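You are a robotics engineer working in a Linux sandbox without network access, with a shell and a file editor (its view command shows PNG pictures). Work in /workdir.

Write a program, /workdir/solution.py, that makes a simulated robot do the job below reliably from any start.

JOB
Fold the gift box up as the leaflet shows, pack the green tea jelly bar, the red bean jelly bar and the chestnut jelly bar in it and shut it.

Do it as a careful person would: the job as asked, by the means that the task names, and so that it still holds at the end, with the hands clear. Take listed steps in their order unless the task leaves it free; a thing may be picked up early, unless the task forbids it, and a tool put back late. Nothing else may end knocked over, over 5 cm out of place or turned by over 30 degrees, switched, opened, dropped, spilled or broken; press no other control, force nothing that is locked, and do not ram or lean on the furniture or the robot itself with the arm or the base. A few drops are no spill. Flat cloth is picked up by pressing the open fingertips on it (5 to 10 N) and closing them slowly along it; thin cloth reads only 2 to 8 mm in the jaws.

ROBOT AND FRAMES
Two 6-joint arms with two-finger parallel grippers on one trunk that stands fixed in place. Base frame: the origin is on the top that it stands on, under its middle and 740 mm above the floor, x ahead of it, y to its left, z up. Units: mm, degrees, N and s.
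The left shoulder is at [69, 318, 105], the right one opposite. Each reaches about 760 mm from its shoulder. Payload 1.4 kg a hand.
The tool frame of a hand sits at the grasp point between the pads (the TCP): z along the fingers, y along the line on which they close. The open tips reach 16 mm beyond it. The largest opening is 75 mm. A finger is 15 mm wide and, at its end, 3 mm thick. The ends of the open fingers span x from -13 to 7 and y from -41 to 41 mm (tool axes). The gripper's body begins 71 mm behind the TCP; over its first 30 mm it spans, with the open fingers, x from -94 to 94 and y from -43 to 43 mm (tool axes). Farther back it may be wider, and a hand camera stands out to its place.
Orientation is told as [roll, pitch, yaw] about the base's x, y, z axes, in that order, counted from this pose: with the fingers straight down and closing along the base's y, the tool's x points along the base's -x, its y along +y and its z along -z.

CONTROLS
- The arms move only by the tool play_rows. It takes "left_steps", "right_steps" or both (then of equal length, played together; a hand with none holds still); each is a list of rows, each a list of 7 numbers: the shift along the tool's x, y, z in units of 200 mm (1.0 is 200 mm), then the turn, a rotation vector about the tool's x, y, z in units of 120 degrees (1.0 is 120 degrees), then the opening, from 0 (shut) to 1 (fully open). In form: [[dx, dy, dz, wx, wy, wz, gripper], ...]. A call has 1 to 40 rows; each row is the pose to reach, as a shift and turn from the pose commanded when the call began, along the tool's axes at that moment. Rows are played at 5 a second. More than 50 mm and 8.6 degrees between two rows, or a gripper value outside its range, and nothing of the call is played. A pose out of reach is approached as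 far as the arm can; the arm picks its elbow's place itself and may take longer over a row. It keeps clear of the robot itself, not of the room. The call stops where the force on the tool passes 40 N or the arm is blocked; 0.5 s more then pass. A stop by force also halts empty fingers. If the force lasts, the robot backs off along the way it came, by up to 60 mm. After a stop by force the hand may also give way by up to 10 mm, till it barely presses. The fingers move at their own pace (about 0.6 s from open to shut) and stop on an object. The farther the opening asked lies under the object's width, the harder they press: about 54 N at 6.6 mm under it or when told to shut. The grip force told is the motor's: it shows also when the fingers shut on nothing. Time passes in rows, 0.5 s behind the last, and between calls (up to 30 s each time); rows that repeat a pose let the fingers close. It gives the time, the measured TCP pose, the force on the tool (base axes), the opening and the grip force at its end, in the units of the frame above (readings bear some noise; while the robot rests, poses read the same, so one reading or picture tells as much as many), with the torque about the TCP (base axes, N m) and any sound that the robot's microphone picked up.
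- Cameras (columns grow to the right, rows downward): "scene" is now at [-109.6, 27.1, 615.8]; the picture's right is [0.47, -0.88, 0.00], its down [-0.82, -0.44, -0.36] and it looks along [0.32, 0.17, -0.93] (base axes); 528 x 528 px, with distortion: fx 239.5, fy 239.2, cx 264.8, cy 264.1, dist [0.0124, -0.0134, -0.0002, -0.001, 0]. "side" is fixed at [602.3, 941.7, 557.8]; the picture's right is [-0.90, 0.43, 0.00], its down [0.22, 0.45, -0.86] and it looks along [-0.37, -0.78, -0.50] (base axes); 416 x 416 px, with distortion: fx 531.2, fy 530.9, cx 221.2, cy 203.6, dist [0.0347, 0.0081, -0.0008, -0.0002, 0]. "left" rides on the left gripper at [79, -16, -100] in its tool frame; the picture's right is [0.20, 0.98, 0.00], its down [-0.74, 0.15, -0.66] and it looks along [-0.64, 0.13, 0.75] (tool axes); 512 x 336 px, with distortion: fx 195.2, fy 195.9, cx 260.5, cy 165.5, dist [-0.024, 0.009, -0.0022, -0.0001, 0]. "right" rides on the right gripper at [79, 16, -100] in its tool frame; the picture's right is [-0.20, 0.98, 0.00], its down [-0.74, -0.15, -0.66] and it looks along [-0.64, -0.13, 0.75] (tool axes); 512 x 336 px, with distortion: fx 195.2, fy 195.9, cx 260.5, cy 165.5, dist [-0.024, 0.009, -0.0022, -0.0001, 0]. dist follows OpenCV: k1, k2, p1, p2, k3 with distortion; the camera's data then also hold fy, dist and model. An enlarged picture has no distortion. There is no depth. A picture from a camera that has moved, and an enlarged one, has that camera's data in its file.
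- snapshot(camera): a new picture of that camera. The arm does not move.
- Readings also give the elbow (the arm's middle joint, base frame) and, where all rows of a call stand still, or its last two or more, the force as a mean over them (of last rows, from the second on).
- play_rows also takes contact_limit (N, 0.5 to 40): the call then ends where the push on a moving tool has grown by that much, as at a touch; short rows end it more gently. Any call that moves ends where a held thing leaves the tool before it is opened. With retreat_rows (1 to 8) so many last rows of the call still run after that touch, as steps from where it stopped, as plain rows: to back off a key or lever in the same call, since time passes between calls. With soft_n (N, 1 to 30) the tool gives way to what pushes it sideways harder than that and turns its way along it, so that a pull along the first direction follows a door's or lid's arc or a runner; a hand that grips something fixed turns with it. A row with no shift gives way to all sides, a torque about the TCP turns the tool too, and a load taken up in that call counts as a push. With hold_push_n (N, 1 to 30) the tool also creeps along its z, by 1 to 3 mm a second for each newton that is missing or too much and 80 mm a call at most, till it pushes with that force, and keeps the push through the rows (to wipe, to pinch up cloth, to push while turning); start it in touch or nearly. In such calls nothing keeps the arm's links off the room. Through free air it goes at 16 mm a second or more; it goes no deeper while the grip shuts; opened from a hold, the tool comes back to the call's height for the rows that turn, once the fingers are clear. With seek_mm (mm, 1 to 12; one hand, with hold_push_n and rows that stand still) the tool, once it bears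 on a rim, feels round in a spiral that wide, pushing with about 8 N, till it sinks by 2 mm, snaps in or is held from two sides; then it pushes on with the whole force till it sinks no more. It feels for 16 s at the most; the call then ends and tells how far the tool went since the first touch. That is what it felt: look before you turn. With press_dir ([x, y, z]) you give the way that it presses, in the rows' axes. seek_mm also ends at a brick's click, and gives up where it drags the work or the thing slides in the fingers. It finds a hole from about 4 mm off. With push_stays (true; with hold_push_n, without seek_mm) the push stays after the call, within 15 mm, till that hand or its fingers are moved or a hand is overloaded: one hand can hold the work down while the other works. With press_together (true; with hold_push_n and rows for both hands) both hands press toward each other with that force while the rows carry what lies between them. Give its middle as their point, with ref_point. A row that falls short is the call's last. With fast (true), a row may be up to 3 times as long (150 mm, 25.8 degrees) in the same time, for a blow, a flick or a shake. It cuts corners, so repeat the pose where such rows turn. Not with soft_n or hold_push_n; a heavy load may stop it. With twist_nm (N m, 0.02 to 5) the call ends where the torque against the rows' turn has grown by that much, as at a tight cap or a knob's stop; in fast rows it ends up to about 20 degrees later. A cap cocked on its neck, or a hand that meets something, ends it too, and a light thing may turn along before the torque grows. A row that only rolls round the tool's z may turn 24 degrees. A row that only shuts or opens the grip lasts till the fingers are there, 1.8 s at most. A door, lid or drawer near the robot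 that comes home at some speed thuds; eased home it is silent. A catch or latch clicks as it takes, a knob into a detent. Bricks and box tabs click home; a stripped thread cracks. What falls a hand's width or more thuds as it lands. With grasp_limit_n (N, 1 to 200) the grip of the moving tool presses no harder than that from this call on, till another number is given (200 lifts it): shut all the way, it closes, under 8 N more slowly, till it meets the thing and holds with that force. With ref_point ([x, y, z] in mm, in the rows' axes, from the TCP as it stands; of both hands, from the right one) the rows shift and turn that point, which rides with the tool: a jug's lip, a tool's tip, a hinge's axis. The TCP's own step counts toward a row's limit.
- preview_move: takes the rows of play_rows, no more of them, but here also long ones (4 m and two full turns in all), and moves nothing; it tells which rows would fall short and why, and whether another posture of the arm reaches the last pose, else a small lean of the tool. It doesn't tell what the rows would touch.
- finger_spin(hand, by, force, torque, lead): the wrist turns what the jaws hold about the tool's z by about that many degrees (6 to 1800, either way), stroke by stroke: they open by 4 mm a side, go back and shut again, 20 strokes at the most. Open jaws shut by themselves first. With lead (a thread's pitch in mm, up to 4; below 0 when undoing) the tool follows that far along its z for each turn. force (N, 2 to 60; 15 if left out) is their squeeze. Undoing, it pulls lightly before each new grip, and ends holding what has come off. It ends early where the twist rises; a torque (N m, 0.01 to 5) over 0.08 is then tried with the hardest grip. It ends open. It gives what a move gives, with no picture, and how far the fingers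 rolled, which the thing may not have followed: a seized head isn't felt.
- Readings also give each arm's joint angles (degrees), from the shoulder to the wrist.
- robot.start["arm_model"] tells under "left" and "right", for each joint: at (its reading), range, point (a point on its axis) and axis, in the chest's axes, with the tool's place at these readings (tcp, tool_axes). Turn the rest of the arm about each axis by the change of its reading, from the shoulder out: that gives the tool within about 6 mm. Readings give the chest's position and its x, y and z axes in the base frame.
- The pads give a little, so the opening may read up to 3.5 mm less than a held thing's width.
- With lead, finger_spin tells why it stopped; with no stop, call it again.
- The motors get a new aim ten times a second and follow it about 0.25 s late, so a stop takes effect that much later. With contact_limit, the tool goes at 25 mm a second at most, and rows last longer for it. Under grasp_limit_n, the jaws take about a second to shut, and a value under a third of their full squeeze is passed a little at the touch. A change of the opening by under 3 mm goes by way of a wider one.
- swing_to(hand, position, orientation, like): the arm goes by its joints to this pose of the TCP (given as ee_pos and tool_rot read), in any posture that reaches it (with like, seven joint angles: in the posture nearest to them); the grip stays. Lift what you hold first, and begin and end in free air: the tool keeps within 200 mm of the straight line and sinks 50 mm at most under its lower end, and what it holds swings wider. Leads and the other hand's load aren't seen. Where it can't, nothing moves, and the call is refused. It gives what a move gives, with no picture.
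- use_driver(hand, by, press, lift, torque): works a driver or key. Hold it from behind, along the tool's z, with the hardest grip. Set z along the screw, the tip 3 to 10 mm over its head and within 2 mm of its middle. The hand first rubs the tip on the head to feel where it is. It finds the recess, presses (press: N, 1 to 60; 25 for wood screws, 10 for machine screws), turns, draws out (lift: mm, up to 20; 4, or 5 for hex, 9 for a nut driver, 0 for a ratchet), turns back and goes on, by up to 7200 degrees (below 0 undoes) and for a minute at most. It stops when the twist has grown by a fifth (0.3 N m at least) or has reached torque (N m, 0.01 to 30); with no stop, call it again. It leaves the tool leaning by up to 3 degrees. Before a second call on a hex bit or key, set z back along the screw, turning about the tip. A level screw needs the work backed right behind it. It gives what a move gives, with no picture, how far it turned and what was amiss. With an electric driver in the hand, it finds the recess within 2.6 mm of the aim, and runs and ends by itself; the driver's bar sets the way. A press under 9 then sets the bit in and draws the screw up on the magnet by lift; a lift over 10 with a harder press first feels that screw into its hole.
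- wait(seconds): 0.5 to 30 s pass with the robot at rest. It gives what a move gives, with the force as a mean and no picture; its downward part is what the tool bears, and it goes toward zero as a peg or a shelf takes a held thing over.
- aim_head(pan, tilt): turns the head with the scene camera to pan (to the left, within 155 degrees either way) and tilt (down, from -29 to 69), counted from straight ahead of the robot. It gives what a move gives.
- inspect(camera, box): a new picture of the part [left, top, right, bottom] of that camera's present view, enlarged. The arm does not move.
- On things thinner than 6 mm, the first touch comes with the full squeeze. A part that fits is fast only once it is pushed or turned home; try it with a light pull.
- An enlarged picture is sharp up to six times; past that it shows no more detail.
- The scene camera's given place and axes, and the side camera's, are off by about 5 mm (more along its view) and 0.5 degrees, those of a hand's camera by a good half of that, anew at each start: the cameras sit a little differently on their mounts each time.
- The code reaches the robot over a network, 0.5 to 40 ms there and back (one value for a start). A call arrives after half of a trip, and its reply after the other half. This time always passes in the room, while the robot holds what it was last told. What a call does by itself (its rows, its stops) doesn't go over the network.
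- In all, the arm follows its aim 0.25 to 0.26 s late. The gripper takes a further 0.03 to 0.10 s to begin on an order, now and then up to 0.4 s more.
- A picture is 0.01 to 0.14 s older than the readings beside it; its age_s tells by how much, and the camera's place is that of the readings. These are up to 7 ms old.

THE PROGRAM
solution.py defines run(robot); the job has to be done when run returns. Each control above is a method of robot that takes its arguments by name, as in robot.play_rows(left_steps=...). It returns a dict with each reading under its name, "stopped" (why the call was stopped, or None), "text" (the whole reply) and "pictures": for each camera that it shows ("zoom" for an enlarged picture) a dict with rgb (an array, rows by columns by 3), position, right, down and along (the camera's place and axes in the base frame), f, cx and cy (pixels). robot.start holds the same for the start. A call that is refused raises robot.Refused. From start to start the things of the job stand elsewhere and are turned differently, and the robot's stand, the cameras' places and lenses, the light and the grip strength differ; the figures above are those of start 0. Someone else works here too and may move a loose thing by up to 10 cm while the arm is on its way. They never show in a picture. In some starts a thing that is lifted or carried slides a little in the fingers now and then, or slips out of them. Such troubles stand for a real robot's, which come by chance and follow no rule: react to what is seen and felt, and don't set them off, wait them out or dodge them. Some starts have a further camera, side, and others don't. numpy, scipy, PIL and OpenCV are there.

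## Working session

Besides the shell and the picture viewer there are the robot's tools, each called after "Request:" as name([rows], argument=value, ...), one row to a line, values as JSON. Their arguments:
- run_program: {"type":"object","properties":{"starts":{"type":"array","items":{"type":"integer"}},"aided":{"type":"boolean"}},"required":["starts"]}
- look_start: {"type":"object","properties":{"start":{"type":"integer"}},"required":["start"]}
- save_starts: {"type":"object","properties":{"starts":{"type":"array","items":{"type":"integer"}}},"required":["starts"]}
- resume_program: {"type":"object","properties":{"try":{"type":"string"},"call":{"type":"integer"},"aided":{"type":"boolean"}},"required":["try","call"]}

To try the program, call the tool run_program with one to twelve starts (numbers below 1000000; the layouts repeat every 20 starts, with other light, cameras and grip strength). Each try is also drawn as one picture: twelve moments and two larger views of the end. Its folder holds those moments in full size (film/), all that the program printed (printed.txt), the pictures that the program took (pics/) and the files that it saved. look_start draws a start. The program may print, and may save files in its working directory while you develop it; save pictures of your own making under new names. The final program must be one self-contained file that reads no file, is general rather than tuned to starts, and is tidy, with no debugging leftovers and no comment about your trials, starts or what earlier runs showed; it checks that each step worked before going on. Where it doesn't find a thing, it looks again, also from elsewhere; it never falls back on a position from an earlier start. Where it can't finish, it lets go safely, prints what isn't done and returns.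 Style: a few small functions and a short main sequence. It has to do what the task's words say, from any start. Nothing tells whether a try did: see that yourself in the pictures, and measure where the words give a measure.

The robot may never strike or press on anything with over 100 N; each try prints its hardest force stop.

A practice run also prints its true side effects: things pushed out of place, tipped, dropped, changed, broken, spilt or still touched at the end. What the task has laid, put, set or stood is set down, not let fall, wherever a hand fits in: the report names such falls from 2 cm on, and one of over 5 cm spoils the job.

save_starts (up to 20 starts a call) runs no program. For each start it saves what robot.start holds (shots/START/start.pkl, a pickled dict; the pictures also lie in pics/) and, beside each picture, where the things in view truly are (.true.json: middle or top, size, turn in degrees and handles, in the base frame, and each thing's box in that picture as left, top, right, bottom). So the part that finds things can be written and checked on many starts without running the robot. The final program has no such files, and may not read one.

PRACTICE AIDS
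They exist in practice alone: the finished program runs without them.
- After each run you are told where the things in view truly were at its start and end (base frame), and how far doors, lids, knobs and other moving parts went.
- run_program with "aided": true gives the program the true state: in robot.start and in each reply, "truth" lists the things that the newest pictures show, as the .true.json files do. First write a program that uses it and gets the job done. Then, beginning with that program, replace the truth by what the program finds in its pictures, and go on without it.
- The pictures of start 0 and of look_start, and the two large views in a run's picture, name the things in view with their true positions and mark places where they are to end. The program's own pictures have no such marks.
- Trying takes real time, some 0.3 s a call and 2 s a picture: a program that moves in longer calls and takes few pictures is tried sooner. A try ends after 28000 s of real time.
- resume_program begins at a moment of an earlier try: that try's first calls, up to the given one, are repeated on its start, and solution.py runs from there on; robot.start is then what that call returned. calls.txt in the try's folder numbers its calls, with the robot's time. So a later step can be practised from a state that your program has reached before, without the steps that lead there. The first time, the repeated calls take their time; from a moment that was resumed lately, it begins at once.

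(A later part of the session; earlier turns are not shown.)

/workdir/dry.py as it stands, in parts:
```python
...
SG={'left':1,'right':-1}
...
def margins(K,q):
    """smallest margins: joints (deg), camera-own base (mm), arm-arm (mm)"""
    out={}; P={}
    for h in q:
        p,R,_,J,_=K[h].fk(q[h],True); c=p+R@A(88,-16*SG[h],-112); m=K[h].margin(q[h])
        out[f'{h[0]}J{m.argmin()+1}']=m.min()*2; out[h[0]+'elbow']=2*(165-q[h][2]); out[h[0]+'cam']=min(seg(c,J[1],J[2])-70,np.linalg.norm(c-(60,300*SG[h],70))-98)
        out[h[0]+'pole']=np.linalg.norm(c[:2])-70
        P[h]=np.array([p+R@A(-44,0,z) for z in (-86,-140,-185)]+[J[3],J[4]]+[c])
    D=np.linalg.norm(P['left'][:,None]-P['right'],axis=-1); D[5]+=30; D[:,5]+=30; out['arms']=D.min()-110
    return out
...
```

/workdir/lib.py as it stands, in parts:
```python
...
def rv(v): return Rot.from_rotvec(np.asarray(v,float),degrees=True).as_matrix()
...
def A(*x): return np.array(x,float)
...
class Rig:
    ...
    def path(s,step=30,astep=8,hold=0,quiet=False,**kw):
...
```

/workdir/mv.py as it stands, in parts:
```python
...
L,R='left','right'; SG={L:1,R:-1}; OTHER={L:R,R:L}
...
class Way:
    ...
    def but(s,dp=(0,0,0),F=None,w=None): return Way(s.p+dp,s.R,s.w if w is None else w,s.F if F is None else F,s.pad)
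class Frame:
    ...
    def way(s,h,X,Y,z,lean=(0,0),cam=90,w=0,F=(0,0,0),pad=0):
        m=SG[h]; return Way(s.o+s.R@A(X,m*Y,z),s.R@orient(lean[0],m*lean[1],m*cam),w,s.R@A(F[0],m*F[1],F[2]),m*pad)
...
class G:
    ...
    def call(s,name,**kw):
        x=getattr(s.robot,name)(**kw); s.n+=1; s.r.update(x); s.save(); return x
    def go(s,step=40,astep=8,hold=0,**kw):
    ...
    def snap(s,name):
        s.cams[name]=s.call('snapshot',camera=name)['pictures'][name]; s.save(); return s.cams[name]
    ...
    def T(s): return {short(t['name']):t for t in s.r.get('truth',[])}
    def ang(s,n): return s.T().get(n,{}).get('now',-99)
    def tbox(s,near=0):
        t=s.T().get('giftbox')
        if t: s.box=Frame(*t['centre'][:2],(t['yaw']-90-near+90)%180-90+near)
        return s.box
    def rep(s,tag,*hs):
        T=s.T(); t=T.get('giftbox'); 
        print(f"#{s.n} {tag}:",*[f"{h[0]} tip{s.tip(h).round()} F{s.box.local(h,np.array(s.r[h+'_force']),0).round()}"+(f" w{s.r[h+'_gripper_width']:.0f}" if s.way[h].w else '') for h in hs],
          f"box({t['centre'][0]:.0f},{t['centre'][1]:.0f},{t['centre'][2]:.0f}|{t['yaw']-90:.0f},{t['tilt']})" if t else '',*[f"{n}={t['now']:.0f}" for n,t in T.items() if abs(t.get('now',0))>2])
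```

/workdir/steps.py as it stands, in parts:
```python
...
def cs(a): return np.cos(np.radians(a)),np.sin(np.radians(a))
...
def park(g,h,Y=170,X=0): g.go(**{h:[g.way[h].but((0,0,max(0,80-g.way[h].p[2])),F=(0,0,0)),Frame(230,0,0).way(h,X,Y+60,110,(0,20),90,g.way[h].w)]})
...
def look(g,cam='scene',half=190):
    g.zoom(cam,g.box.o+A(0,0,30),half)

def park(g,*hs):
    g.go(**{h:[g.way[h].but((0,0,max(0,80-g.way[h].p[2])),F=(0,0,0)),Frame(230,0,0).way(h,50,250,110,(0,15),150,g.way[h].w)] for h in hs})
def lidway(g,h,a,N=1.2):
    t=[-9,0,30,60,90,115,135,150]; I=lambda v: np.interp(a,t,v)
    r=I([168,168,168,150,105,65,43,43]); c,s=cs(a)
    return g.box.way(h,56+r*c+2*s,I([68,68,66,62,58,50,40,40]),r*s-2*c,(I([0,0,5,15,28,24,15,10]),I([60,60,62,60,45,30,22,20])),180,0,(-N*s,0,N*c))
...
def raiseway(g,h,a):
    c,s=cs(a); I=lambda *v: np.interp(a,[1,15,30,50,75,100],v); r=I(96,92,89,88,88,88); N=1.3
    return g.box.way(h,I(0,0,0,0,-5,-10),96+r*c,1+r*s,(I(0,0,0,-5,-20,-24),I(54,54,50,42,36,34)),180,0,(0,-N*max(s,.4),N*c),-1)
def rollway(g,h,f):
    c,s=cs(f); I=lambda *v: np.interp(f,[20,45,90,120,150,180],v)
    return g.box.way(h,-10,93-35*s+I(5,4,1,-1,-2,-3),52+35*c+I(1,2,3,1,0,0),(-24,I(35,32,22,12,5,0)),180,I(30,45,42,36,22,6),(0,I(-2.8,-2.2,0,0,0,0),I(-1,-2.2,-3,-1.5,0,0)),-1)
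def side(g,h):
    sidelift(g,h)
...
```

```bash
cd /workdir; head -22 runs/044_start0/printed.txt | cut -c1-190; python3 viz.py 044 4 300 ":8"
```

```text
#68 rest: r tip[ 49. 183.  89.] F[ 2.  1. -0.] box(244,-1,1|-179,0) Rbackear=-9 Rfrontear=-16 Lbackear=-9
#72 pinch: l tip[-59.  35.  23.] F[-0. -0.  1.] box(244,-42,1|-179,0) Rfrontear=-16 front=90 Lbackear=-9 Rbackear=-9
#73 turned: l tip[-32.  37.  23.] F[-1.  1.  0.] box(268,-42,1|-180,0) Rfrontear=-16 front=90 Lbackear=-9 Rbackear=-9
#80 ear: r tip[-17.  94.  16.] F[-0.  1.  0.] box(265,-42,1|-180,0) Lfrontear=101 Rfrontear=-16 Rbackear=-9 Lbackear=-9 front=92
#82 ear: r tip[18. 93. 14.] F[1. 1. 1.] box(265,-42,1|-180,0) Lbackear=101 Lfrontear=49 Rbackear=-9 Rfrontear=-16
#83 rest: r tip[ -1. 150.  70.] F[1. 1. 1.] w72 box(265,-42,1|-180,0) Rbackear=-9 Rfrontear=-16 Lfrontear=49 Lbackear=49
#84 both: r tip[-0. 85. 18.] F[0. 2. 0.] w42 box(265,-42,1|-180,0) Lbackear=117 Lfrontear=127 Rbackear=-9 Rfrontear=-16
#86 both: r tip[ 2. 60. 18.] F[-0.  1.  0.] w60 box(265,-42,1|-180,0) Lbackear=149 Lfrontear=151 Rfrontear=-16 Rbackear=-9 back=81 front=88
#87 up: r tip[-1. 70. 66.] F[ 1. -2.  0.] w30 box(265,-42,1|-180,0) Lfrontear=90 Lbackear=89 Rbackear=-9 Rfrontear=-16 front=81
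#95 ear: l tip[-16.  93.  17.] F[-1.  2.  1.] box(265,-42,1|-180,0) Rfrontear=95 Lfrontear=90 Lbackear=89 Rbackear=-9 front=88
#97 ear: l tip[17. 92. 16.] F[-0.  0. -0.] box(265,-42,2|-180,0) Rbackear=95 Rfrontear=46 Lfrontear=90 Lbackear=89
#98 rest: l tip[ -0. 150.  70.] F[ 1. -0. -0.] w72 box(265,-42,1|-180,0) Lfrontear=90 Lbackear=89 Rfrontear=46 Rbackear=46
#99 both: l tip[ 1. 83. 19.] F[-1.  2. -1.] w42 box(265,-42,1|-180,0) Rbackear=115 Rfrontear=118 Lfrontear=90 Lbackear=89
#101 both: l tip[ 1. 60. 18.] F[-1.  1. -1.] w60 box(265,-42,1|-180,0) Rbackear=146 Rfrontear=148 Lfrontear=90 Lbackear=89 back=78 front=85
#102 up: l tip[-1. 70. 65.] F[ 0. -1. -0.] w30 box(265,-42,1|-180,0) Rfrontear=88 Rbackear=87 Lfrontear=90 Lbackear=89 front=74
#104 end: box(265,-42,1|-180,0) Rfrontear=88 Rbackear=87 Lfrontear=90 Lbackear=89
#108 hold: r tip[-7. 50. -6.] F[ 0. -1. 19.] box(265,-42,1|-180,0) Lfrontear=90 Lbackear=89 front=74 back=73 Rfrontear=88 Rbackear=87
#110 front: l tip[-61.  72.  41.] F[-2. -0.  1.] box(266,-42,1|-180,0) Lfrontear=90 Rfrontear=88 front=92 Lbackear=89 back=73 Rbackear=87
#111 out: l tip[144.  65. 124.] F[-3. -0. -1.] box(266,-42,1|-180,0) Lfrontear=90 front=91 Lbackear=89 back=73
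#112 back: l tip[69. 57. 92.] F[5. 1. 0.] box(265,-42,1|-180,0) Lfrontear=90 Lbackear=89 front=91 lid=4 back=84 Rbackear=87
#113 rest: l tip[ 81. 179. 103.] F[ 0.  1. -0.] box(265,-42,1|-180,0) Lfrontear=90 Lbackear=89 front=91 back=85 Rbackear=87
#115 table: l tip[ -0. 216.  -5.] F[-0.  0.  5.] box(265,-42,1|-180,0) Lfrontear=90 Lbackear=89 front=91 back=85 Rfrontear=88
runs/044_start0 8
```

View /workdir/tmp/a.png

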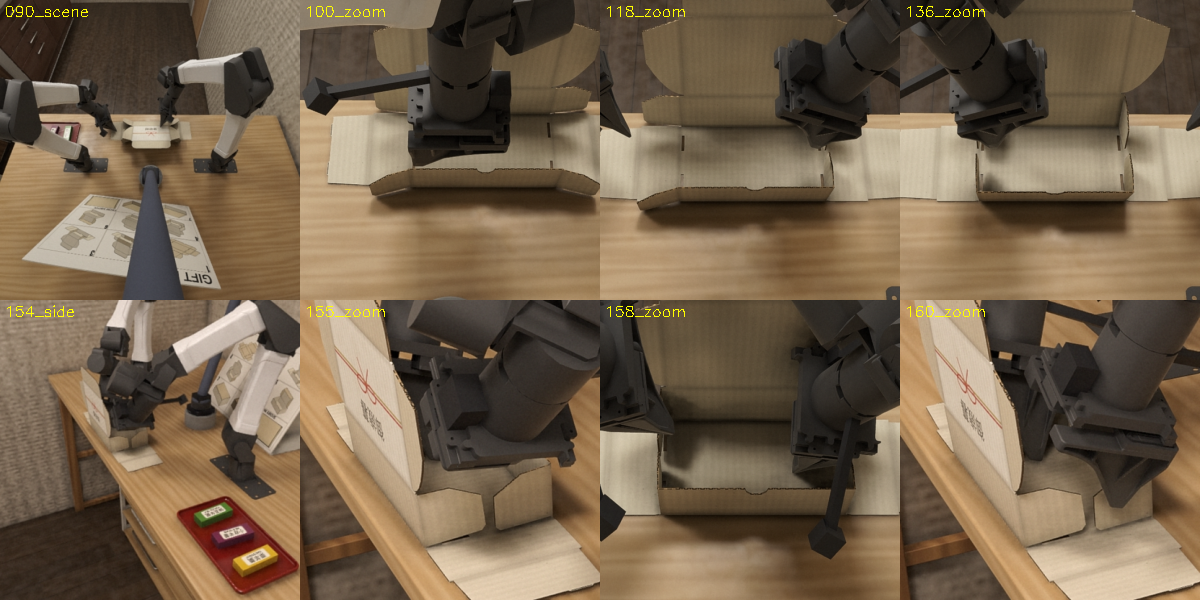

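```bash
cd /workdir
cat >> steps.py <<'E'
def tilted(g,h,w,phi):
    """w turned with the box about the bottom edge on h's own side"""
    B=g.box; Q=B.R@rv([-SG[h]*phi,0,0])@B.R.T; c=B.o+B.R@A(0,SG[h]*95.5,0)
    return Way(c+Q@(w.p-c),Q@w.R,w.w,w.F if phi==0 else (0,0,0),w.pad)
def grabfront(g,h):
    W=lambda z,w,F=0: g.box.way(h,-57,58+(z-22)*.27,z,(0,15),90,w,(0,0,-F))
    g.go(**{h:[W(85,40),W(22,40)]}); g.go(**{h:[W(22,0)]},hold=2); g.go(**{h:[W(22,0,14)]},step=10,hold=1); g.rep('grab',h)
def restore(g,h):
    B=g.box; w=lidway(g,h,55,0); out=B.way(h,110,175,115,(8,55),180)
    g.go(**{h:[out,w]}); g.rep('out',h)
    g.go(**{h:[lidway(g,h,a,1.2) for a in (65,80,90,98)]},step=20,hold=2); g.rep('back',h)
    g.go(**{h:[lidway(g,h,75,0),B.way(h,80,180,105,(15,48),180)]}); g.rep('rest',h)
def side(g,h):
    o=OTHER[h]; B=g.box; w0=g.way[o]; U=lambda Y,z: B.way(h,0,Y,z,(0,54),180,0,pad=-1)
    g.go(**{h:[U(235,60),U(228,7)],o:[w0.but(F=(0,0,0)),tilted(g,o,w0,9)]},hold=1); g.rep('tilt',h,o); look(g,'side',200)
    g.go(**{h:[U(188,7)]},step=20)
    g.go(**{h:[U(186,12),raiseway(g,h,15)],o:[w0.but(F=(0,0,0)),w0]},step=10,hold=1); g.rep('down',h,o)
    g.go(**{h:[raiseway(g,h,a) for a in (30,45,60)]},step=15); g.rep('raise',h)
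    g.go(**{h:[raiseway(g,h,a) for a in (75,88,100)]},step=15,hold=1); g.rep('raise',h)
    g.go(**{h:[rollway(g,h,f) for f in (35,50,70,90)]},step=12,hold=1); g.rep('roll90',h); look(g,'side',130)
    g.go(**{h:[rollway(g,h,f) for f in (105,120,135,150)]},step=10,hold=1); g.rep('roll150',h)
    g.go(**{h:[rollway(g,h,f) for f in (165,180)]+[rollway(g,h,180).but(w=0)]},step=8,hold=3); g.rep('pinch',h); print(g.r['text'][-200:]); look(g,'side',130)
    g.go(**{h:[g.way[h].but(F=(0,0,-14))]},step=8,hold=2); g.rep('press',h)
def letgo(g,h):
    w=g.way[h]; w=Way(w.p,w.R,w.w,pad=0); g.go(**{h:[w,w.but(w=30)]},step=15,hold=1); g.go(**{h:[w.but(-w.R[:,2]*70,w=30)]})
E
cat > solution.py <<'E'
import sys; sys.path.insert(0,'/workdir')
from steps import *
def run(robot):
    g=G(robot,at=('044',106)); g.snap('scene'); B=g.tbox()
    grabfront(g,R); g.tbox(); restore(g,L); side(g,L); letgo(g,R); g.rep('free'); look(g); g.tbox(); side(g,R); letgo(g,R); letgo(g,L); park(g,L,R); look(g); g.rep('end')
E
sed -n '/^10[3-8] /p' runs/044_start0/calls.txt; python3 dry.py 265 -42 180 2>&1
```

```text
103 222.1 s play_rows
104 223.1 s play_rows
105 223.1 s inspect
106 225.6 s play_rows
107 227.6 s play_rows
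108 229.9 s play_rows
WARN ['side:146', 'run:5'] 9 rows {'arms': (-3, 9)}
WARN ['side:147', 'run:5'] 8 rows {'arms': (-16, 5)}
WARN ['side:148', 'run:5'] 6 rows {'arms': (-16, 1)}
WARN ['letgo:150', 'run:5'] 5 rows {'arms': (-9, 1)}
sim s 58 calls 31
```

```bash
cd /workdir; sed -i "s/out\['arms'\]=D.min()-110/out['arms%d%d'%np.unravel_index(D.argmin(),D.shape)]=D.min()-110/" dry.py; python3 dry.py 265 -42 180 2>&1; sed -n 146,150p steps.py | cut -c1-80
```

```text
WARN ['side:146', 'run:5'] 9 rows {'arms44': (-3, 9)}
WARN ['side:147', 'run:5'] 8 rows {'arms44': (-16, 5)}
WARN ['side:148', 'run:5'] 6 rows {'arms44': (-16, 1)}
WARN ['letgo:150', 'run:5'] 5 rows {'arms44': (-9, 1)}
sim s 58 calls 31
    g.go(**{h:[rollway(g,h,f) for f in (105,120,135,150)]},step=10,hold=1); g.re
    g.go(**{h:[rollway(g,h,f) for f in (165,180)]+[rollway(g,h,180).but(w=0)]},s
    g.go(**{h:[g.way[h].but(F=(0,0,-14))]},step=8,hold=2); g.rep('press',h)
def letgo(g,h):
    w=g.way[h]; w=Way(w.p,w.R,w.w,pad=0); g.go(**{h:[w,w.but(w=30)]},step=15,hol
```

```bash
cd /workdir; python3 t6.py 2>&1 | tail -2
```

```text
[(76, 4, 4, 302), (78, 0, 0, 346), (79, 4, 3, 283), (79, 4, 4, 277), (79, 4, 4, 347), (81, 4, 4, 380), (82, 4, 4, 130), (83, 4, 4, 358), (84, 4, 0, 335), (84, 4, 4, 316), (85, 1, 4, 338), (85, 4, 0, 357), (85, 4, 4, 232), (86, 0, 0, 224), (87, 0, 4, 354), (89, 0, 0, 313), (90, 1, 4, 279), (91, 0, 4, 328), (91, 3, 4, 259), (91, 4, 4, 327), (94, 2, 4, 221), (94, 4, 4, 383), (102, 4, 4, 273), (102, 4, 4, 277), (102, 4, 4, 355)]
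[(30, 4, 4, 104), (71, 0, 0, 137), (80, 0, 0, 253), (80, 4, 4, 213), (81, 0, 0, 323), (84, 0, 0, 203), (86, 4, 4, 343), (87, 4, 4, 165), (90, 0, 0, 177), (90, 4, 0, 286), (92, 4, 0, 269), (94, 0, 0, 261), (95, 0, 4, 282), (96, 4, 1, 257), (98, 0, 0, 327), (98, 4, 4, 333), (100, 0, 0, 215), (101, 0, 0, 328), (102, 0, 0, 274), (104, 0, 4, 373), (104, 1, 4, 338), (104, 2, 0, 261), (105, 4, 4, 301), (106, 4, 2, 287), (107, 0, 0, 288)]
```

```bash
cd /workdir; sed -i 's/g.box.way(h,-57,58+(z-22)\*.27,z,(0,15),90/g.box.way(h,-57,60+(z-22)*.15,z,(0,25),90/' steps.py; python3 dry.py 265 -42 180 2>&1
```

```text
sim s 58 calls 31
```

Request:
resume_program(try="044_start0", call=106, aided=true)

```text
start 0: the program ran to its end; ended at 286 s after 41 calls; force stops 0; side effects: none; picture: runs/045_start0/film.png
truly, at the start (base frame, mm): gift box middle [205.0, 98.0, 1.0], turned 85.0 degrees; green tea jelly bar middle [217.0, 413.0, 13.0], turned 3.0 degrees; gift box inside top [201.0, 98.0, 2.0], turned 85.0 degrees; red bean jelly bar middle [217.0, 485.0, 13.0], turned -4.0 degrees; chestnut jelly bar middle [217.0, 557.0, 13.0], turned 2.0 degrees; sweets tray middle [217.0, 485.0, 6.0], turned 0.0 degrees; gift box left front ear middle [275.0, -26.0, 1.0], turned to -0.0 degrees (shut 90.0, open 0.0); gift box left inner wall middle [190.0, -80.0, 1.0], turned to 0.0 degrees (shut 90.0, open 0.0); gift box left wall top middle [192.0, -52.0, 1.0], turned to 0.0 degrees (shut 90.0, open 0.0); gift box left outer wall middle [195.0, -24.0, 1.0], turned to -0.0 degrees (shut 90.0, open 0.0); gift box right inner wall middle [221.0, 275.0, 1.0], turned to 0.0 degrees (shut 90.0, open 0.0); gift box right wall top middle [218.0, 248.0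, 1.0], turned to 0.0 degrees (shut 90.0, open 0.0); gift box left back ear middle [115.0, -13.0, 1.0], turned to 0.0 degrees (shut 90.0, open 0.0); gift box front wall middle [287.0, 91.0, 1.0], turned to 0.0 degrees (shut 90.0, open 0.0); gift box right outer wall middle [216.0, 219.0, 1.0], turned to 0.0 degrees (shut 90.0, open 0.0); gift box right back ear middle [135.0, 222.0, 1.0], turned to 0.0 degrees (shut 90.0, open 0.0)
truly, at the end (base frame, mm): gift box middle [271.0, -54.0, 1.0], turned -89.0 degrees; green tea jelly bar middle [217.0, 413.0, 13.0], turned 3.0 degrees; gift box inside top [275.0, -54.0, 2.0], turned -89.0 degrees; red bean jelly bar middle [217.0, 485.0, 13.0], turned -4.0 degrees; chestnut jelly bar middle [217.0, 557.0, 13.0], turned 2.0 degrees; gift box right lid wing middle [331.0, -160.0, 110.0], turned to 0.1 degrees (shut 90.0, open 0.0); gift box right wall top middle [273.0, -182.0, 43.0], turned to 57.9 degrees (shut 90.0, open 0.0); gift box right inner wall middle [273.0, -162.0, 62.0], turned to 31.6 degrees (shut 90.0, open 0.0); gift box right outer wall middle [273.0, -166.0, 21.0], turned to 50.4 degrees (shut 90.0, open 0.0); gift box right back ear middle [305.0, -147.0, 26.0], turned to 88.9 degrees (shut 90.0, open 0.0); gift box right front ear middle [241.0, -148.0, 25.0], turned to 89.2 degrees (shut 90.0, open 0.0); gift box lid middle [329.0, -53.0, 108.0], turned to 1.0 degrees (shut 90.0, open 0.0); gift box left lid wing middle [328.0, 54.0, 110.0], turned to -0.9 degrees (shut 90.0, open 0.0); gift box tuck flap middle [330.0, -53.0, 186.0], turned to -0.5 degrees (shut 90.0, open 0.0); gift box back wall middle [328.0, -53.0, 27.0], turned to 88.2 degrees (shut 90.0, open 0.0); gift box left wall top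 middle [269.0, 40.0, 54.0], turned to 79.5 degrees (shut 90.0, open 0.0)
truly, parts that move: gift box left front ear turns from 90 (shut) to 0 (open) degrees: -0 at the start, -15.7 to 147.7 on the way, 89.5 at the end; gift box left inner wall turns from 90 (shut) to 0 (open) degrees: 0 at the start, 0 to 106.3 on the way, 99.7 at the end; gift box left wall top turns from 90 (shut) to 0 (open) degrees: 0 at the start, -1.3 to 101.7 on the way, 79.5 at the end; gift box left outer wall turns from 90 (shut) to 0 (open) degrees: -0 at the start, -0.7 to 90.5 on the way, 89.5 at the end; gift box right inner wall turns from 90 (shut) to 0 (open) degrees: 0 at the start, -0.1 to 60.8 on the way, 31.6 at the end; gift box right wall top turns from 90 (shut) to 0 (open) degrees: 0 at the start, -1.2 to 101.5 on the way, 57.9 at the end; gift box left back ear turns from 90 (shut) to 0 (open) degrees: 0 at the start, -22 to 146.4 on the way, 89.5 at the end; gift box front wall turns from 90 (shut) to 0 (open) degrees: 0 at the start, 0 to 91.8 on the way, 90.8 at the end
.  82.  23.] F[0. 4. 3.] box(267,-42,1|-180,0) Rwalltop=100 Rfrontear=90 Rinner=62 Router=90 Lfrontear=90 Rbackear=90 front=89 Lbackear=89
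t joints allow a turn about the tool's z of: [10.0, -60.0]
chest position: [-0.0, -0.1, 104.9]
chest axes: [[1.0, 0.0, 0.0001], [0.0, 1.0, -0.0001], [-0.0001, 0.0001, 1.0]]
head pan, tilt: [0.1, 68.8]
#126 press: l tip[-12.  82.  22.] F[-0.  2. 17.] box(267,-42,1|-180,0) Rwalltop=100 Rfrontear=90 Rinner=62 Router=90 Lfrontear=90 Rbackear=90 front=89 Lbackear=89
#128 free: box(267,-42,1|-180,0) Rwalltop=100 Rfrontear=90 Rinner=63 Router=90 Rbackear=90 Lfrontear=90 front=91 back=88 Lbackear=89
#130 tilt: r tip[  0. 228.   8.] F[-1. -2. -0.] l tip[-6. 82. 24.] F[-0. -0.  3.] box(269,-54,15|-180,9) Rinner=104 Rfrontear=90 Rwalltop=74 Router=90 Rbackear=90 front=91 back=88
#133 down: r tip[ -2. 183.  26.] F[0. 1. 0.] l tip[-9. 80. 22.] F[-0.  0. 16.] box(270,-55,6|-180,3) Linner=9 Rinner=105 Rfrontear=90 Rwalltop=75 Router=90 Lwalltop=10 Rbackear=90 Louter=18 Lbackear=88 Lfrontear=89 front=91
#134 raise: r tip[ -0. 137.  80.] F[ 1. -0. -0.] box(269,-55,6|-180,3) Linner=4 Rinner=105 Rfrontear=90 Rwalltop=75 Router=90 Lwalltop=5 Rbackear=90 Louter=69 Lfrontear=89 Lbackear=88
#135 raise: r tip[-8. 82. 89.] F[0. 2. 1.] box(269,-55,6|-180,3) Rinner=105 Rfrontear=90 Rwalltop=75 Router=90 Linner=12 Lwalltop=34 Rbackear=90 Louter=90 Lfrontear=90 Lbackear=90
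#136 roll90: r tip[-8. 56. 61.] F[-0.  0.  5.] w42 box(271,-53,1|-179,0) Rinner=106 Rfrontear=90 Rwalltop=74 Router=90 Lwalltop=102 Linner=32 Rbackear=90 Lfrontear=90 Louter=89 Lbackear=90 front=91
#138 roll150: r tip[-6. 66. 26.] F[-1. -0.  1.] w21 box(271,-53,3|-179,1) Rinner=105 Rfrontear=90 Rwalltop=75 Router=90 Linner=56 Lfrontear=90 Lwalltop=101 Louter=89 Rbackear=90 Lbackear=90 front=91
#139 pinch: r tip[-6. 85. 19.] F[-0.  1.  0.] box(271,-53,3|-179,1) Linner=54 Rinner=105 Rfrontear=90 Rwalltop=76 Router=90 Lfrontear=90 Louter=89 Lwalltop=100 Rbackear=90 Lbackear=89 front=91
9]
right joints allow a turn about the tool's z of: [70.0, -20.0]
chest position: [-0.0, -0.1, 104.9]
chest axes: [[1.0, 0.0, 0.0001], [0.0, 1.0, 0.0], [-0.0001, 0.0, 1.0]]
head pan, tilt: [0.1, 68.8]
#141 press: r tip[-21.  89.   6.] F[ 0. -2.  3.] box(270,-54,2|-180,0) Lfrontear=90 Rinner=106 Rfrontear=90 Rwalltop=75 Router=90 Linner=61 Louter=89 Lwalltop=101 Rbackear=90 Lbackear=90 front=91
#147 end: box(271,-54,1|-179,0) Lwalltop=58 Linner=32 Louter=50 Lbackear=89 Lfrontear=89 back=88 Rwalltop=80
```

```bash
cd /workdir; head -12 runs/045_start0/printed.txt | cut -c1-200; python3 viz.py 045 4 330
```

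```text
#110 grab: r tip[-56.  60.  23.] F[-0. -1. 14.] box(268,-42,1|-180,0) Lfrontear=90 front=89 Lbackear=89 back=74 Rfrontear=88
#111 out: l tip[145.  64. 124.] F[ 1. -1.  0.] box(268,-42,1|-180,0) Lfrontear=90 front=89 Lbackear=89 back=74 Rbackear=87
#112 back: l tip[47. 55. 90.] F[ 2. -1.  0.] box(267,-42,4|-180,3) Lfrontear=90 lid=11 front=92 Rbackear=87 Lbackear=89 back=92 Rfrontear=88
#113 rest: l tip[ 81. 179. 103.] F[ 1.  0. -0.] box(267,-42,1|-180,0) Lfrontear=90 front=89 Lbackear=89 back=90 Rbackear=87
#114 tilt: l tip[  1. 230.   8.] F[1. 0. 0.] r tip[-58.  63.  30.] F[-1. -1.  1.] box(267,-42,15|-180,8) Lfrontear=90 front=89 Louter=8 Lbackear=89 back=90
#118 down: l tip[ -0. 184.  25.] F[ 0.  0. -1.] r tip[-60.  60.  23.] F[-1.  1. 15.] box(267,-42,3|-180,2) Rinner=8 Lfrontear=90 Rwalltop=8 front=91 Router=14 Lbackear=89 Rbackear=87 Rfrontear=88
#119 raise: l tip[ -0. 137.  80.] F[1. 1. 0.] box(267,-42,3|-180,2) Rinner=7 Lfrontear=90 Rwalltop=8 front=91 Router=58 Rbackear=87 Rfrontear=88 Lbackear=89
#120 raise: l tip[-10.  81.  87.] F[-0.  2. -1.] box(267,-42,1|-180,0) Rinner=12 Lfrontear=90 Rwalltop=14 front=89 Router=90 Rfrontear=90 Rbackear=90 Lbackear=89
#121 roll90: l tip[-14.  65.  49.] F[-0.  0.  2.] w42 box(267,-42,1|-180,0) Rwalltop=92 Rinner=13 Rfrontear=89 Router=83 Lfrontear=90 Rbackear=89 front=89 Lbackear=89
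#123 roll150: l tip[-10.  82.  24.] F[ 0. -0.  3.] w15 box(267,-42,1|-180,0) Rwalltop=102 Rfrontear=90 Rinner=60 Router=90 Lfrontear=90 Rbackear=90 front=89 Lbackear=89
#124 pinch: l tip[-10.  82.  23.] F[0. 4. 3.] box(267,-42,1|-180,0) Rwalltop=100 Rfrontear=90 Rinner=62 Router=90 Lfrontear=90 Rbackear=90 front=89 Lbackear=89
t joints allow a turn about the tool's z of: [10.0, -60.0]
runs/045_start0 10
```

View /workdir/tmp/a.png

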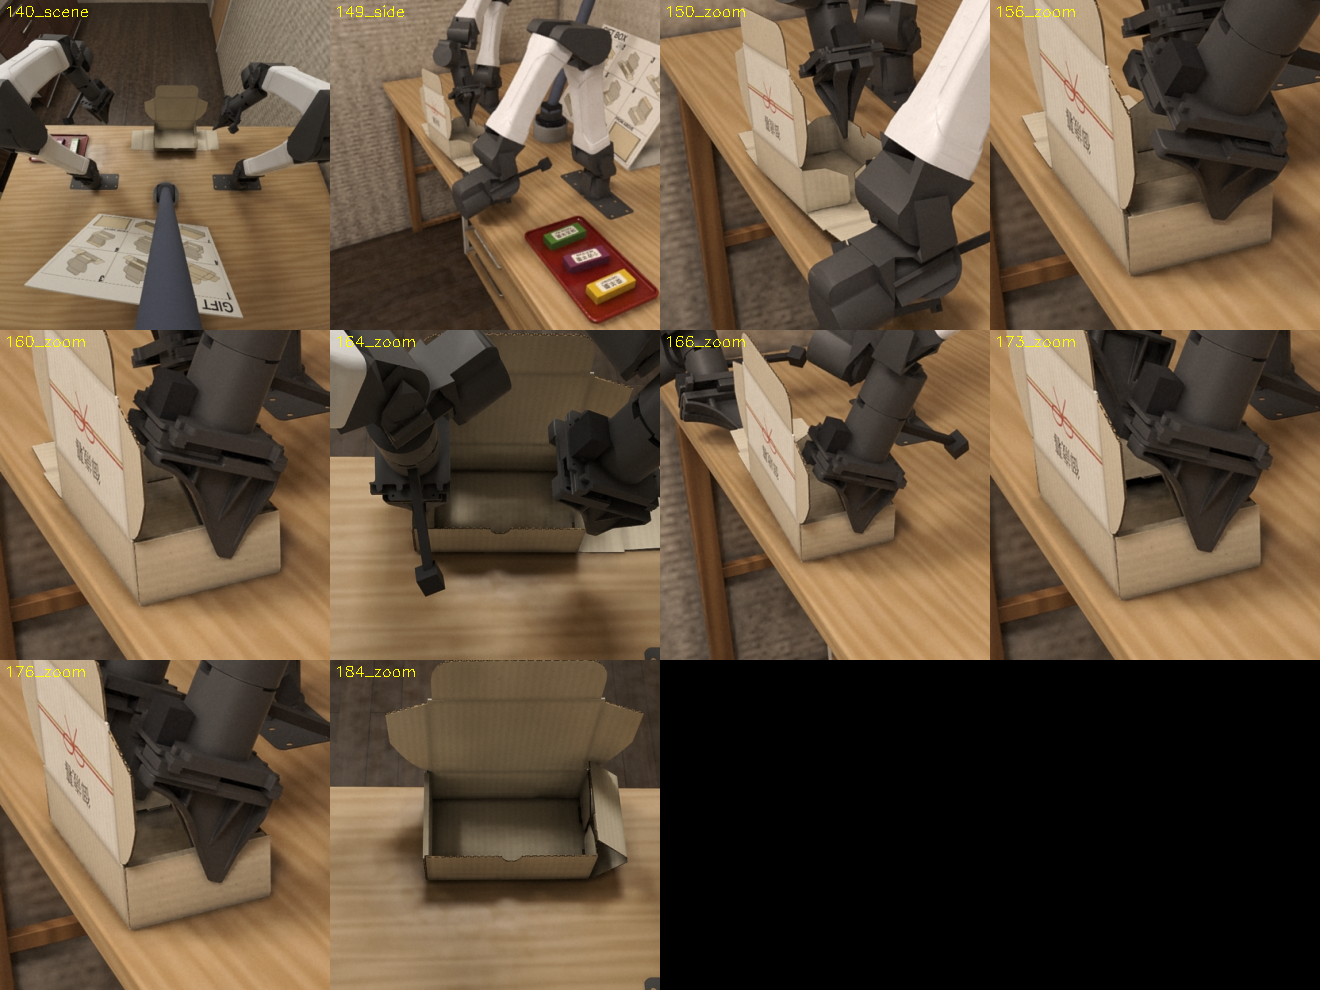

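```bash
cd /workdir
python3 - <<'E'
s=open('/workdir/steps.py').read()
a=s.index('def rollway'); b=s.index('def side(')
s=s[:a]+'''def rollway(g,h,f):
    c,s=cs(f); I=lambda *v: np.interp(f,[20,45,90,120,150,180],v); r=I(35,36,38,40,41,41)
    return g.box.way(h,-10,93-r*s+I(5,4,1,-1,-2,-3),52+r*c+I(1,2,3,1,0,0),(-24,I(35,32,22,12,5,2)),180,I(30,52,54,44,28,7),(0,I(-2.8,-2.2,0,0,0,0),I(-1,-2.2,-3,-1.5,0,0)),-1)
'''+s[b:]
open('/workdir/steps.py','w').write(s)
s=open('/workdir/mv.py').read()
s=s.replace("""(f" w{s.r[h+'_gripper_width']:.0f}" if s.way[h].w else '')""","""(f" w{s.r[h+'_gripper_width']:.0f}" if s.r[h+'_gripper_width']>1 else '')+(f" g{s.r.get(h+'_grip_force',0):.0f}" if s.r.get(h+'_grip_force',0)>1 else '')""")
s=s.replace("""for n,t in T.items() if abs(t.get('now',0))>2])""","""for n,t in sorted(T.items()) if abs(t.get('now',0))>2 and not('ear' in n and 86<t['now']<92)])""")
open('/workdir/mv.py','w').write(s)
E
cat > solution.py <<'E'
import sys; sys.path.insert(0,'/workdir')
from steps import *
def run(robot):
    g=G(robot,at=('045',120)); g.snap('scene'); B=g.tbox(); h=L
    for fs in ((35,50,70),(90,),(105,120),(135,),(150,),(165,)):
        g.go(**{h:[rollway(g,h,f) for f in fs]},step=12,hold=1); g.rep(f'roll{fs[-1]}',h)
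    w=g.box.way(h,-10,93,11,(-24,2),180,0)
    g.go(**{h:[rollway(g,h,180),w]},step=8,hold=1); g.rep('pinch',h)
    for i in range(2): g.call('wait',seconds=1); g.rep('wait',h); print([l for l in g.r['text'].split('\n') if 'ound' in l])
    if g.ang('Rinner')<90:
        g.go(**{h:[w.but((0,0,3),F=(0,0,2))]},hold=3); g.rep('up',h)
    if g.ang('Rinner')<90:
        g.go(**{h:[g.box.way(h,-10,93,13,(-24,10),180,0)]},hold=3); g.rep('rolled',h)
    print(g.r.keys())
E
python3 dry.py 267 -42 180 2>&1
```

```text
sim s 14 calls 9
```

Request:
resume_program(try="045_start0", call=120, aided=true)

```text
start 0: the program ran to its end; ended at 262 s after 10 calls; force stops 0; side effects: gift front is still touched; gift left side is still touched; gift left inner is still touched; picture: runs/046_start0/film.png
truly, at the start (base frame, mm): gift box middle [205.0, 98.0, 1.0], turned 85.0 degrees; green tea jelly bar middle [217.0, 413.0, 13.0], turned 3.0 degrees; gift box inside top [201.0, 98.0, 2.0], turned 85.0 degrees; red bean jelly bar middle [217.0, 485.0, 13.0], turned -4.0 degrees; chestnut jelly bar middle [217.0, 557.0, 13.0], turned 2.0 degrees; sweets tray middle [217.0, 485.0, 6.0], turned 0.0 degrees; gift box left front ear middle [275.0, -26.0, 1.0], turned to -0.0 degrees (shut 90.0, open 0.0); gift box left inner wall middle [190.0, -80.0, 1.0], turned to 0.0 degrees (shut 90.0, open 0.0); gift box left wall top middle [192.0, -52.0, 1.0], turned to 0.0 degrees (shut 90.0, open 0.0); gift box left outer wall middle [195.0, -24.0, 1.0], turned to -0.0 degrees (shut 90.0, open 0.0); gift box right inner wall middle [221.0, 275.0, 1.0], turned to 0.0 degrees (shut 90.0, open 0.0); gift box right wall top middle [218.0, 248.0, 1.0],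 turned to 0.0 degrees (shut 90.0, open 0.0); gift box left back ear middle [115.0, -13.0, 1.0], turned to 0.0 degrees (shut 90.0, open 0.0); gift box front wall middle [287.0, 91.0, 1.0], turned to 0.0 degrees (shut 90.0, open 0.0); gift box right outer wall middle [216.0, 219.0, 1.0], turned to 0.0 degrees (shut 90.0, open 0.0); gift box right back ear middle [135.0, 222.0, 1.0], turned to 0.0 degrees (shut 90.0, open 0.0)
truly, at the end (base frame, mm): gift box middle [268.0, -42.0, 1.0], turned -90.0 degrees; green tea jelly bar middle [217.0, 413.0, 13.0], turned 3.0 degrees; gift box inside top [272.0, -42.0, 2.0], turned -90.0 degrees; red bean jelly bar middle [217.0, 485.0, 13.0], turned -4.0 degrees; chestnut jelly bar middle [217.0, 557.0, 13.0], turned 2.0 degrees; gift box left front ear middle [235.0, 52.0, 26.0], turned to 89.5 degrees (shut 90.0, open 0.0); gift box left inner wall middle [267.0, 50.0, 29.0], turned to 103.4 degrees (shut 90.0, open 0.0); gift box left outer wall middle [267.0, 54.0, 27.0], turned to 89.6 degrees (shut 90.0, open 0.0); gift box left wall top middle [267.0, 52.0, 54.0], turned to 77.0 degrees (shut 90.0, open 0.0); gift box right front ear middle [236.0, -135.0, 26.0], turned to 89.6 degrees (shut 90.0, open 0.0); gift box left back ear middle [299.0, 52.0, 26.0], turned to 89.5 degrees (shut 90.0, open 0.0); gift box front wall middle [211.0, -42.0, 27.0], turned to 89.0 degrees (shut 90.0, open 0.0); gift box right outer wall middle [268.0, -164.0, 2.0], turned to 1.0 degrees (shut 90.0, open 0.0); gift box right back ear middle [300.0, -135.0, 26.0], turned to 88.7 degrees (shut 90.0, open 0.0); gift box left lid wing middle [325.0, 65.0, 110.0], turned to -1.0 degrees (shut 90.0, open 0.0); gift box right wall top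 middle [268.0, -192.0, 2.0], turned to -0.7 degrees (shut 90.0, open 0.0)
truly, parts that move: gift box left front ear turns from 90 (shut) to 0 (open) degrees: -0 at the start, -0 to 90 on the way, 89.5 at the end; gift box left inner wall turns from 90 (shut) to 0 (open) degrees: 0 at the start, 0 to 103.5 on the way, 103.4 at the end; gift box left wall top turns from 90 (shut) to 0 (open) degrees: 0 at the start, -1.2 to 101.3 on the way, 77 at the end; gift box left outer wall turns from 90 (shut) to 0 (open) degrees: -0 at the start, -0 to 90.5 on the way, 89.6 at the end; gift box right inner wall turns from 90 (shut) to 0 (open) degrees: 0 at the start, 0 to 0.8 on the way, 0.8 at the end; gift box right wall top turns from 90 (shut) to 0 (open) degrees: 0 at the start, -0.9 to 0 on the way, -0.7 at the end; gift box left back ear turns from 90 (shut) to 0 (open) degrees: 0 at the start, 0 to 90 on the way, 89.5 at the end; gift box front wall turns from 90 (shut) to 0 (open) degrees: 0 at the start, 0 to 91.8 on the way, 89 at the end
#122 roll70: l tip[-13.  60.  65.] F[-0.  0.  1.] w53 box(267,-42,1|-180,0) Rinner=13 Router=90 Rwalltop=63 front=89
#123 roll90: l tip[-14.  62.  47.] F[ 1. -0.  1.] w53 box(267,-42,1|-180,0) Rinner=11 Router=86 Rwalltop=94 front=89
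#124 roll120: l tip[-12.  55.  33.] F[-0.  0.  1.] w44 box(267,-42,1|-180,0) Rinner=18 Router=89 Rwalltop=101 front=89
#125 roll135: l tip[-10.  64.  25.] F[ 1. -1.  1.] w34 g2 box(267,-42,1|-180,0) Rinner=35 Router=89 Rwalltop=101 front=89
#126 roll150: l tip[-9. 72. 19.] F[-1.  2. -0.] w26 g1 box(267,-42,1|-180,0) Rinner=48 Router=89 Rwalltop=101 front=89
#127 roll165: l tip[-9. 80. 17.] F[0. 1. 2.] w17 g4 box(267,-42,1|-180,0) Rinner=63 Router=89 Rwalltop=100 front=89
#128 pinch: l tip[-9. 94. 17.] F[ 1. -1.  4.] w6 g43 box(268,-42,1|-180,0) Rinner=104 Router=90 Rwalltop=77 front=89
#129 wait: l tip[-9. 94. 17.] F[-0. -0.  5.] w6 g43 box(268,-42,1|-180,0) Rinner=103 Router=90 Rwalltop=77 front=89
[]
#130 wait: l tip[-9. 94. 17.] F[-0. -1.  4.] w6 g43 box(268,-42,1|-180,0) Rinner=103 Router=90 Rwalltop=77 front=89
[]
dict_keys(['stopped', 'text', 'clock', 'left_ee_pos', 'left_tool_rot', 'left_force', 'left_moment', 'left_gripper_width', 'left_grip_force', 'left_joint angles', 'left_elbow', 'right_ee_pos', 'right_tool_rot', 'right_force', 'right_moment', 'right_gripper_width', 'right_grip_force', 'right_joint angles', 'right_elbow', "left joints allow a turn about the tool's z of", 'chest position', 'chest axes', 'head pan, tilt', 'truth', 'pictures', 'arm_model', 'taken', 'left_mean force', 'right_mean force'])
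```

```bash
cd /workdir; python3 - <<'E'
s=open('/workdir/steps.py').read()
a=s.index("    g.go(**{h:[rollway(g,h,f) for f in (35,50,70,90)]},step=12,hold=1); g.rep('roll90',h); look(g,'side',130)\n    g.go(**{h:[rollway(g,h,f) for f in (105,120,135,150)]},step=10,hold=1); g.rep('roll150',h)\n"); b=s.index('def letgo')
s=s[:a]+'''    g.go(**{h:[rollway(g,h,f) for f in (35,50,70,90,105,120,135,150,165)]},step=12,hold=1); g.rep('roll',h)
    g.go(**{h:[rollway(g,h,180),g.box.way(h,-10,93,11,(-24,2),180,0)]},step=8,hold=3); g.rep('pinch',h)
'''+s[b:]
open('/workdir/steps.py','w').write(s)
E
cat > solution.py <<'E'
import sys; sys.path.insert(0,'/workdir')
from steps import *
def run(robot):
    g=G(robot,at=('046',129)); g.snap('scene'); B=g.tbox(); h=L
    letgo(g,R); park(g,R); g.tbox(); side(g,R); letgo(g,R); park(g,R); letgo(g,L); g.tbox(); g.rep('free')
    W=lambda z,F=0: g.box.way(L,-10,92,z,(-5,0),90,0,(0,0,-F))
    g.go(left=[W(90),W(60)])
    for F in (5,12,25): g.go(left=[W(52,F)],step=8,hold=2); g.rep(f'press{F}',L)
    print(g.r['text'][:600])
    g.go(left=[W(60),W(90)],step=10); park(g,L); look(g,half=120); g.rep('end')
E
python3 dry.py 267 -42 180 2>&1
```

```text
sim s 38 calls 21
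```

Request:
resume_program(try="046_start0", call=129, aided=true)

```text
start 0: the program crashed; ended at 281 s after 12 calls; force stops 0; side effects: gift left side is still touched; gift left inner is still touched; picture: runs/047_start0/film.png
truly, at the start (base frame, mm): gift box middle [205.0, 98.0, 1.0], turned 85.0 degrees; green tea jelly bar middle [217.0, 413.0, 13.0], turned 3.0 degrees; gift box inside top [201.0, 98.0, 2.0], turned 85.0 degrees; red bean jelly bar middle [217.0, 485.0, 13.0], turned -4.0 degrees; chestnut jelly bar middle [217.0, 557.0, 13.0], turned 2.0 degrees; sweets tray middle [217.0, 485.0, 6.0], turned 0.0 degrees; gift box left front ear middle [275.0, -26.0, 1.0], turned to -0.0 degrees (shut 90.0, open 0.0); gift box left inner wall middle [190.0, -80.0, 1.0], turned to 0.0 degrees (shut 90.0, open 0.0); gift box left wall top middle [192.0, -52.0, 1.0], turned to 0.0 degrees (shut 90.0, open 0.0); gift box left outer wall middle [195.0, -24.0, 1.0], turned to -0.0 degrees (shut 90.0, open 0.0); gift box right inner wall middle [221.0, 275.0, 1.0], turned to 0.0 degrees (shut 90.0, open 0.0); gift box right wall top middle [218.0, 248.0, 1.0], turned to 0.0 degrees (shut 90.0, open 0.0); gift box left back ear middle [115.0, -13.0, 1.0], turned to 0.0 degrees (shut 90.0, open 0.0); gift box front wall middle [287.0, 91.0, 1.0], turned to 0.0 degrees (shut 90.0, open 0.0); gift box right outer wall middle [216.0, 219.0, 1.0], turned to 0.0 degrees (shut 90.0, open 0.0); gift box right back ear middle [135.0, 222.0, 1.0], turned to 0.0 degrees (shut 90.0, open 0.0)
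truly, at the end (base frame, mm): gift box middle [267.0, -41.0, 3.0], turned -90.0 degrees; green tea jelly bar middle [217.0, 413.0, 13.0], turned 3.0 degrees; gift box inside top [271.0, -41.0, 4.0], turned -90.0 degrees; red bean jelly bar middle [217.0, 485.0, 13.0], turned -4.0 degrees; chestnut jelly bar middle [217.0, 557.0, 13.0], turned 2.0 degrees; gift box right front ear middle [235.0, -134.0, 30.0], turned to 89.5 degrees (shut 90.0, open 0.0); gift box right outer wall middle [267.0, -136.0, 31.0], turned to 89.5 degrees (shut 90.0, open 0.0); gift box right inner wall middle [267.0, -130.0, 33.0], turned to 103.0 degrees (shut 90.0, open 0.0); gift box left front ear middle [235.0, 53.0, 26.0], turned to 89.5 degrees (shut 90.0, open 0.0); gift box left inner wall middle [267.0, 51.0, 29.0], turned to 101.5 degrees (shut 90.0, open 0.0); gift box left outer wall middle [267.0, 56.0, 27.0], turned to 89.6 degrees (shut 90.0, open 0.0); gift box left wall top middle [267.0, 54.0, 54.0], turned to 78.9 degrees (shut 90.0, open 0.0); gift box right wall top middle [267.0, -133.0, 58.0], turned to 73.8 degrees (shut 90.0, open 0.0); gift box right back ear middle [300.0, -134.0, 30.0], turned to 89.5 degrees (shut 90.0, open 0.0); gift box left back ear middle [300.0, 53.0, 26.0], turned to 89.5 degrees (shut 90.0, open 0.0); gift box front wall middle [211.0, -40.0, 29.0], turned to 89.0 degrees (shut 90.0, open 0.0)
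truly, parts that move: gift box left front ear turns from 90 (shut) to 0 (open) degrees: -0 at the start, -0 to 90 on the way, 89.5 at the end; gift box left inner wall turns from 90 (shut) to 0 (open) degrees: 0 at the start, 0 to 103.5 on the way, 101.5 at the end; gift box left wall top turns from 90 (shut) to 0 (open) degrees: 0 at the start, 0 to 101.3 on the way, 78.9 at the end; gift box left outer wall turns from 90 (shut) to 0 (open) degrees: -0 at the start, -0 to 90.5 on the way, 89.6 at the end; gift box right inner wall turns from 90 (shut) to 0 (open) degrees: 0 at the start, 0 to 103 on the way, 103 at the end; gift box right wall top turns from 90 (shut) to 0 (open) degrees: 0 at the start, -0.7 to 73.8 on the way, 73.8 at the end; gift box left back ear turns from 90 (shut) to 0 (open) degrees: 0 at the start, 0 to 90 on the way, 89.5 at the end; gift box front wall turns from 90 (shut) to 0 (open) degrees: 0 at the start, 0 to 89.1 on the way, 89 at the end
#134 tilt: r tip[  1. 229.   8.] F[0. 1. 1.] g42 l tip[-9. 96. 17.] F[ 0. -1.  6.] w6 g42 box(267,-41,17|-180,10) Rinner=102 Router=90 Rwalltop=79 back=88 front=89
#138 down: r tip[ -1. 183.  25.] F[-0.  1. -1.] g42 l tip[-9. 93. 17.] F[1. 2. 4.] w6 g41 box(267,-43,6|-180,3) Linner=7 Louter=13 Lwalltop=8 Rinner=101 Router=90 Rwalltop=79 front=89
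#139 raise: r tip[ -0. 137.  81.] F[0. 2. 1.] g42 box(267,-43,6|-181,3) Linner=6 Louter=59 Lwalltop=7 Rinner=101 Router=90 Rwalltop=79
#140 raise: r tip[-7. 82. 89.] F[1. 3. 1.] g42 box(266,-43,6|-181,3) Linner=13 Louter=90 Lwalltop=20 Rinner=101 Router=90 Rwalltop=79
!! [] stopped in row 21 (right hand): the held thing left the tool; the commanded pose is now the measured one
#141 STOP: l tip[-8. 95. 17.] F[-0.  1. -0.] w6 g41 r tip[-9. 94. 14.] F[ 0. -0.  1.] w17 box(267,-41,3|-180,1) Linner=103 Louter=90 Lwalltop=74 Rinner=102 Router=90 Rwalltop=79 front=89
Traceback (most recent call last):
  File "solution.py", line 5, in run
    letgo(g,R); park(g,R); g.tbox(); side(g,R); letgo(g,R); park(g,R); letgo(g,L); g.tbox(); g.rep('free')
                                     ~~~~^^^^^
  File "/workdir/steps.py", line 145, in side
    g.go(**{h:[rollway(g,h,f) for f in (35,50,70,90,105,120,135,150,165)]},step=12,hold=1); g.rep('roll',h)
    ~~~~^^^^^^^^^^^^^^^^^^^^^^^^^^^^^^^^^^^^^^^^^^^^^^^^^^^^^^^^^^^^^^^^^^^^^^^^^^^^^^^^^^
  File "/workdir/mv.py", line 74, in go
    if s.strict: s.rep('STOP',L,R); raise SystemError('stop')
                                    ^^^^^^^^^^^^^^^^^^^^^^^^^
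SystemError: stop
```

```bash
cd /workdir
cat > solution.py <<'E'
import sys; sys.path.insert(0,'/workdir')
from steps import *
def run(robot):
    g=G(robot,at=('047',141)); g.snap('scene'); B=g.tbox(); h=R
    g.go(**{h:[g.box.way(h,-10,93,11,(-24,2),180,0)]},step=8,hold=3); g.rep('pinch',h)
    letgo(g,R); park(g,R); letgo(g,L); g.tbox(); g.rep('free')
    W=lambda z,F=0: g.box.way(L,-10,92,z,(-5,0),90,0,(0,0,-F))
    g.go(left=[W(90),W(60)])
    for F in (5,12,25): g.go(left=[W(52,F)],step=8,hold=2); g.rep(f'press{F}',L)
    print(g.r['text'][:300])
    g.go(left=[W(60),W(90)],step=10); park(g,L); look(g,half=120); g.rep('end')
E
python3 dry.py 267 -42 180 2>&1
```

```text
sim s 20 calls 12
```

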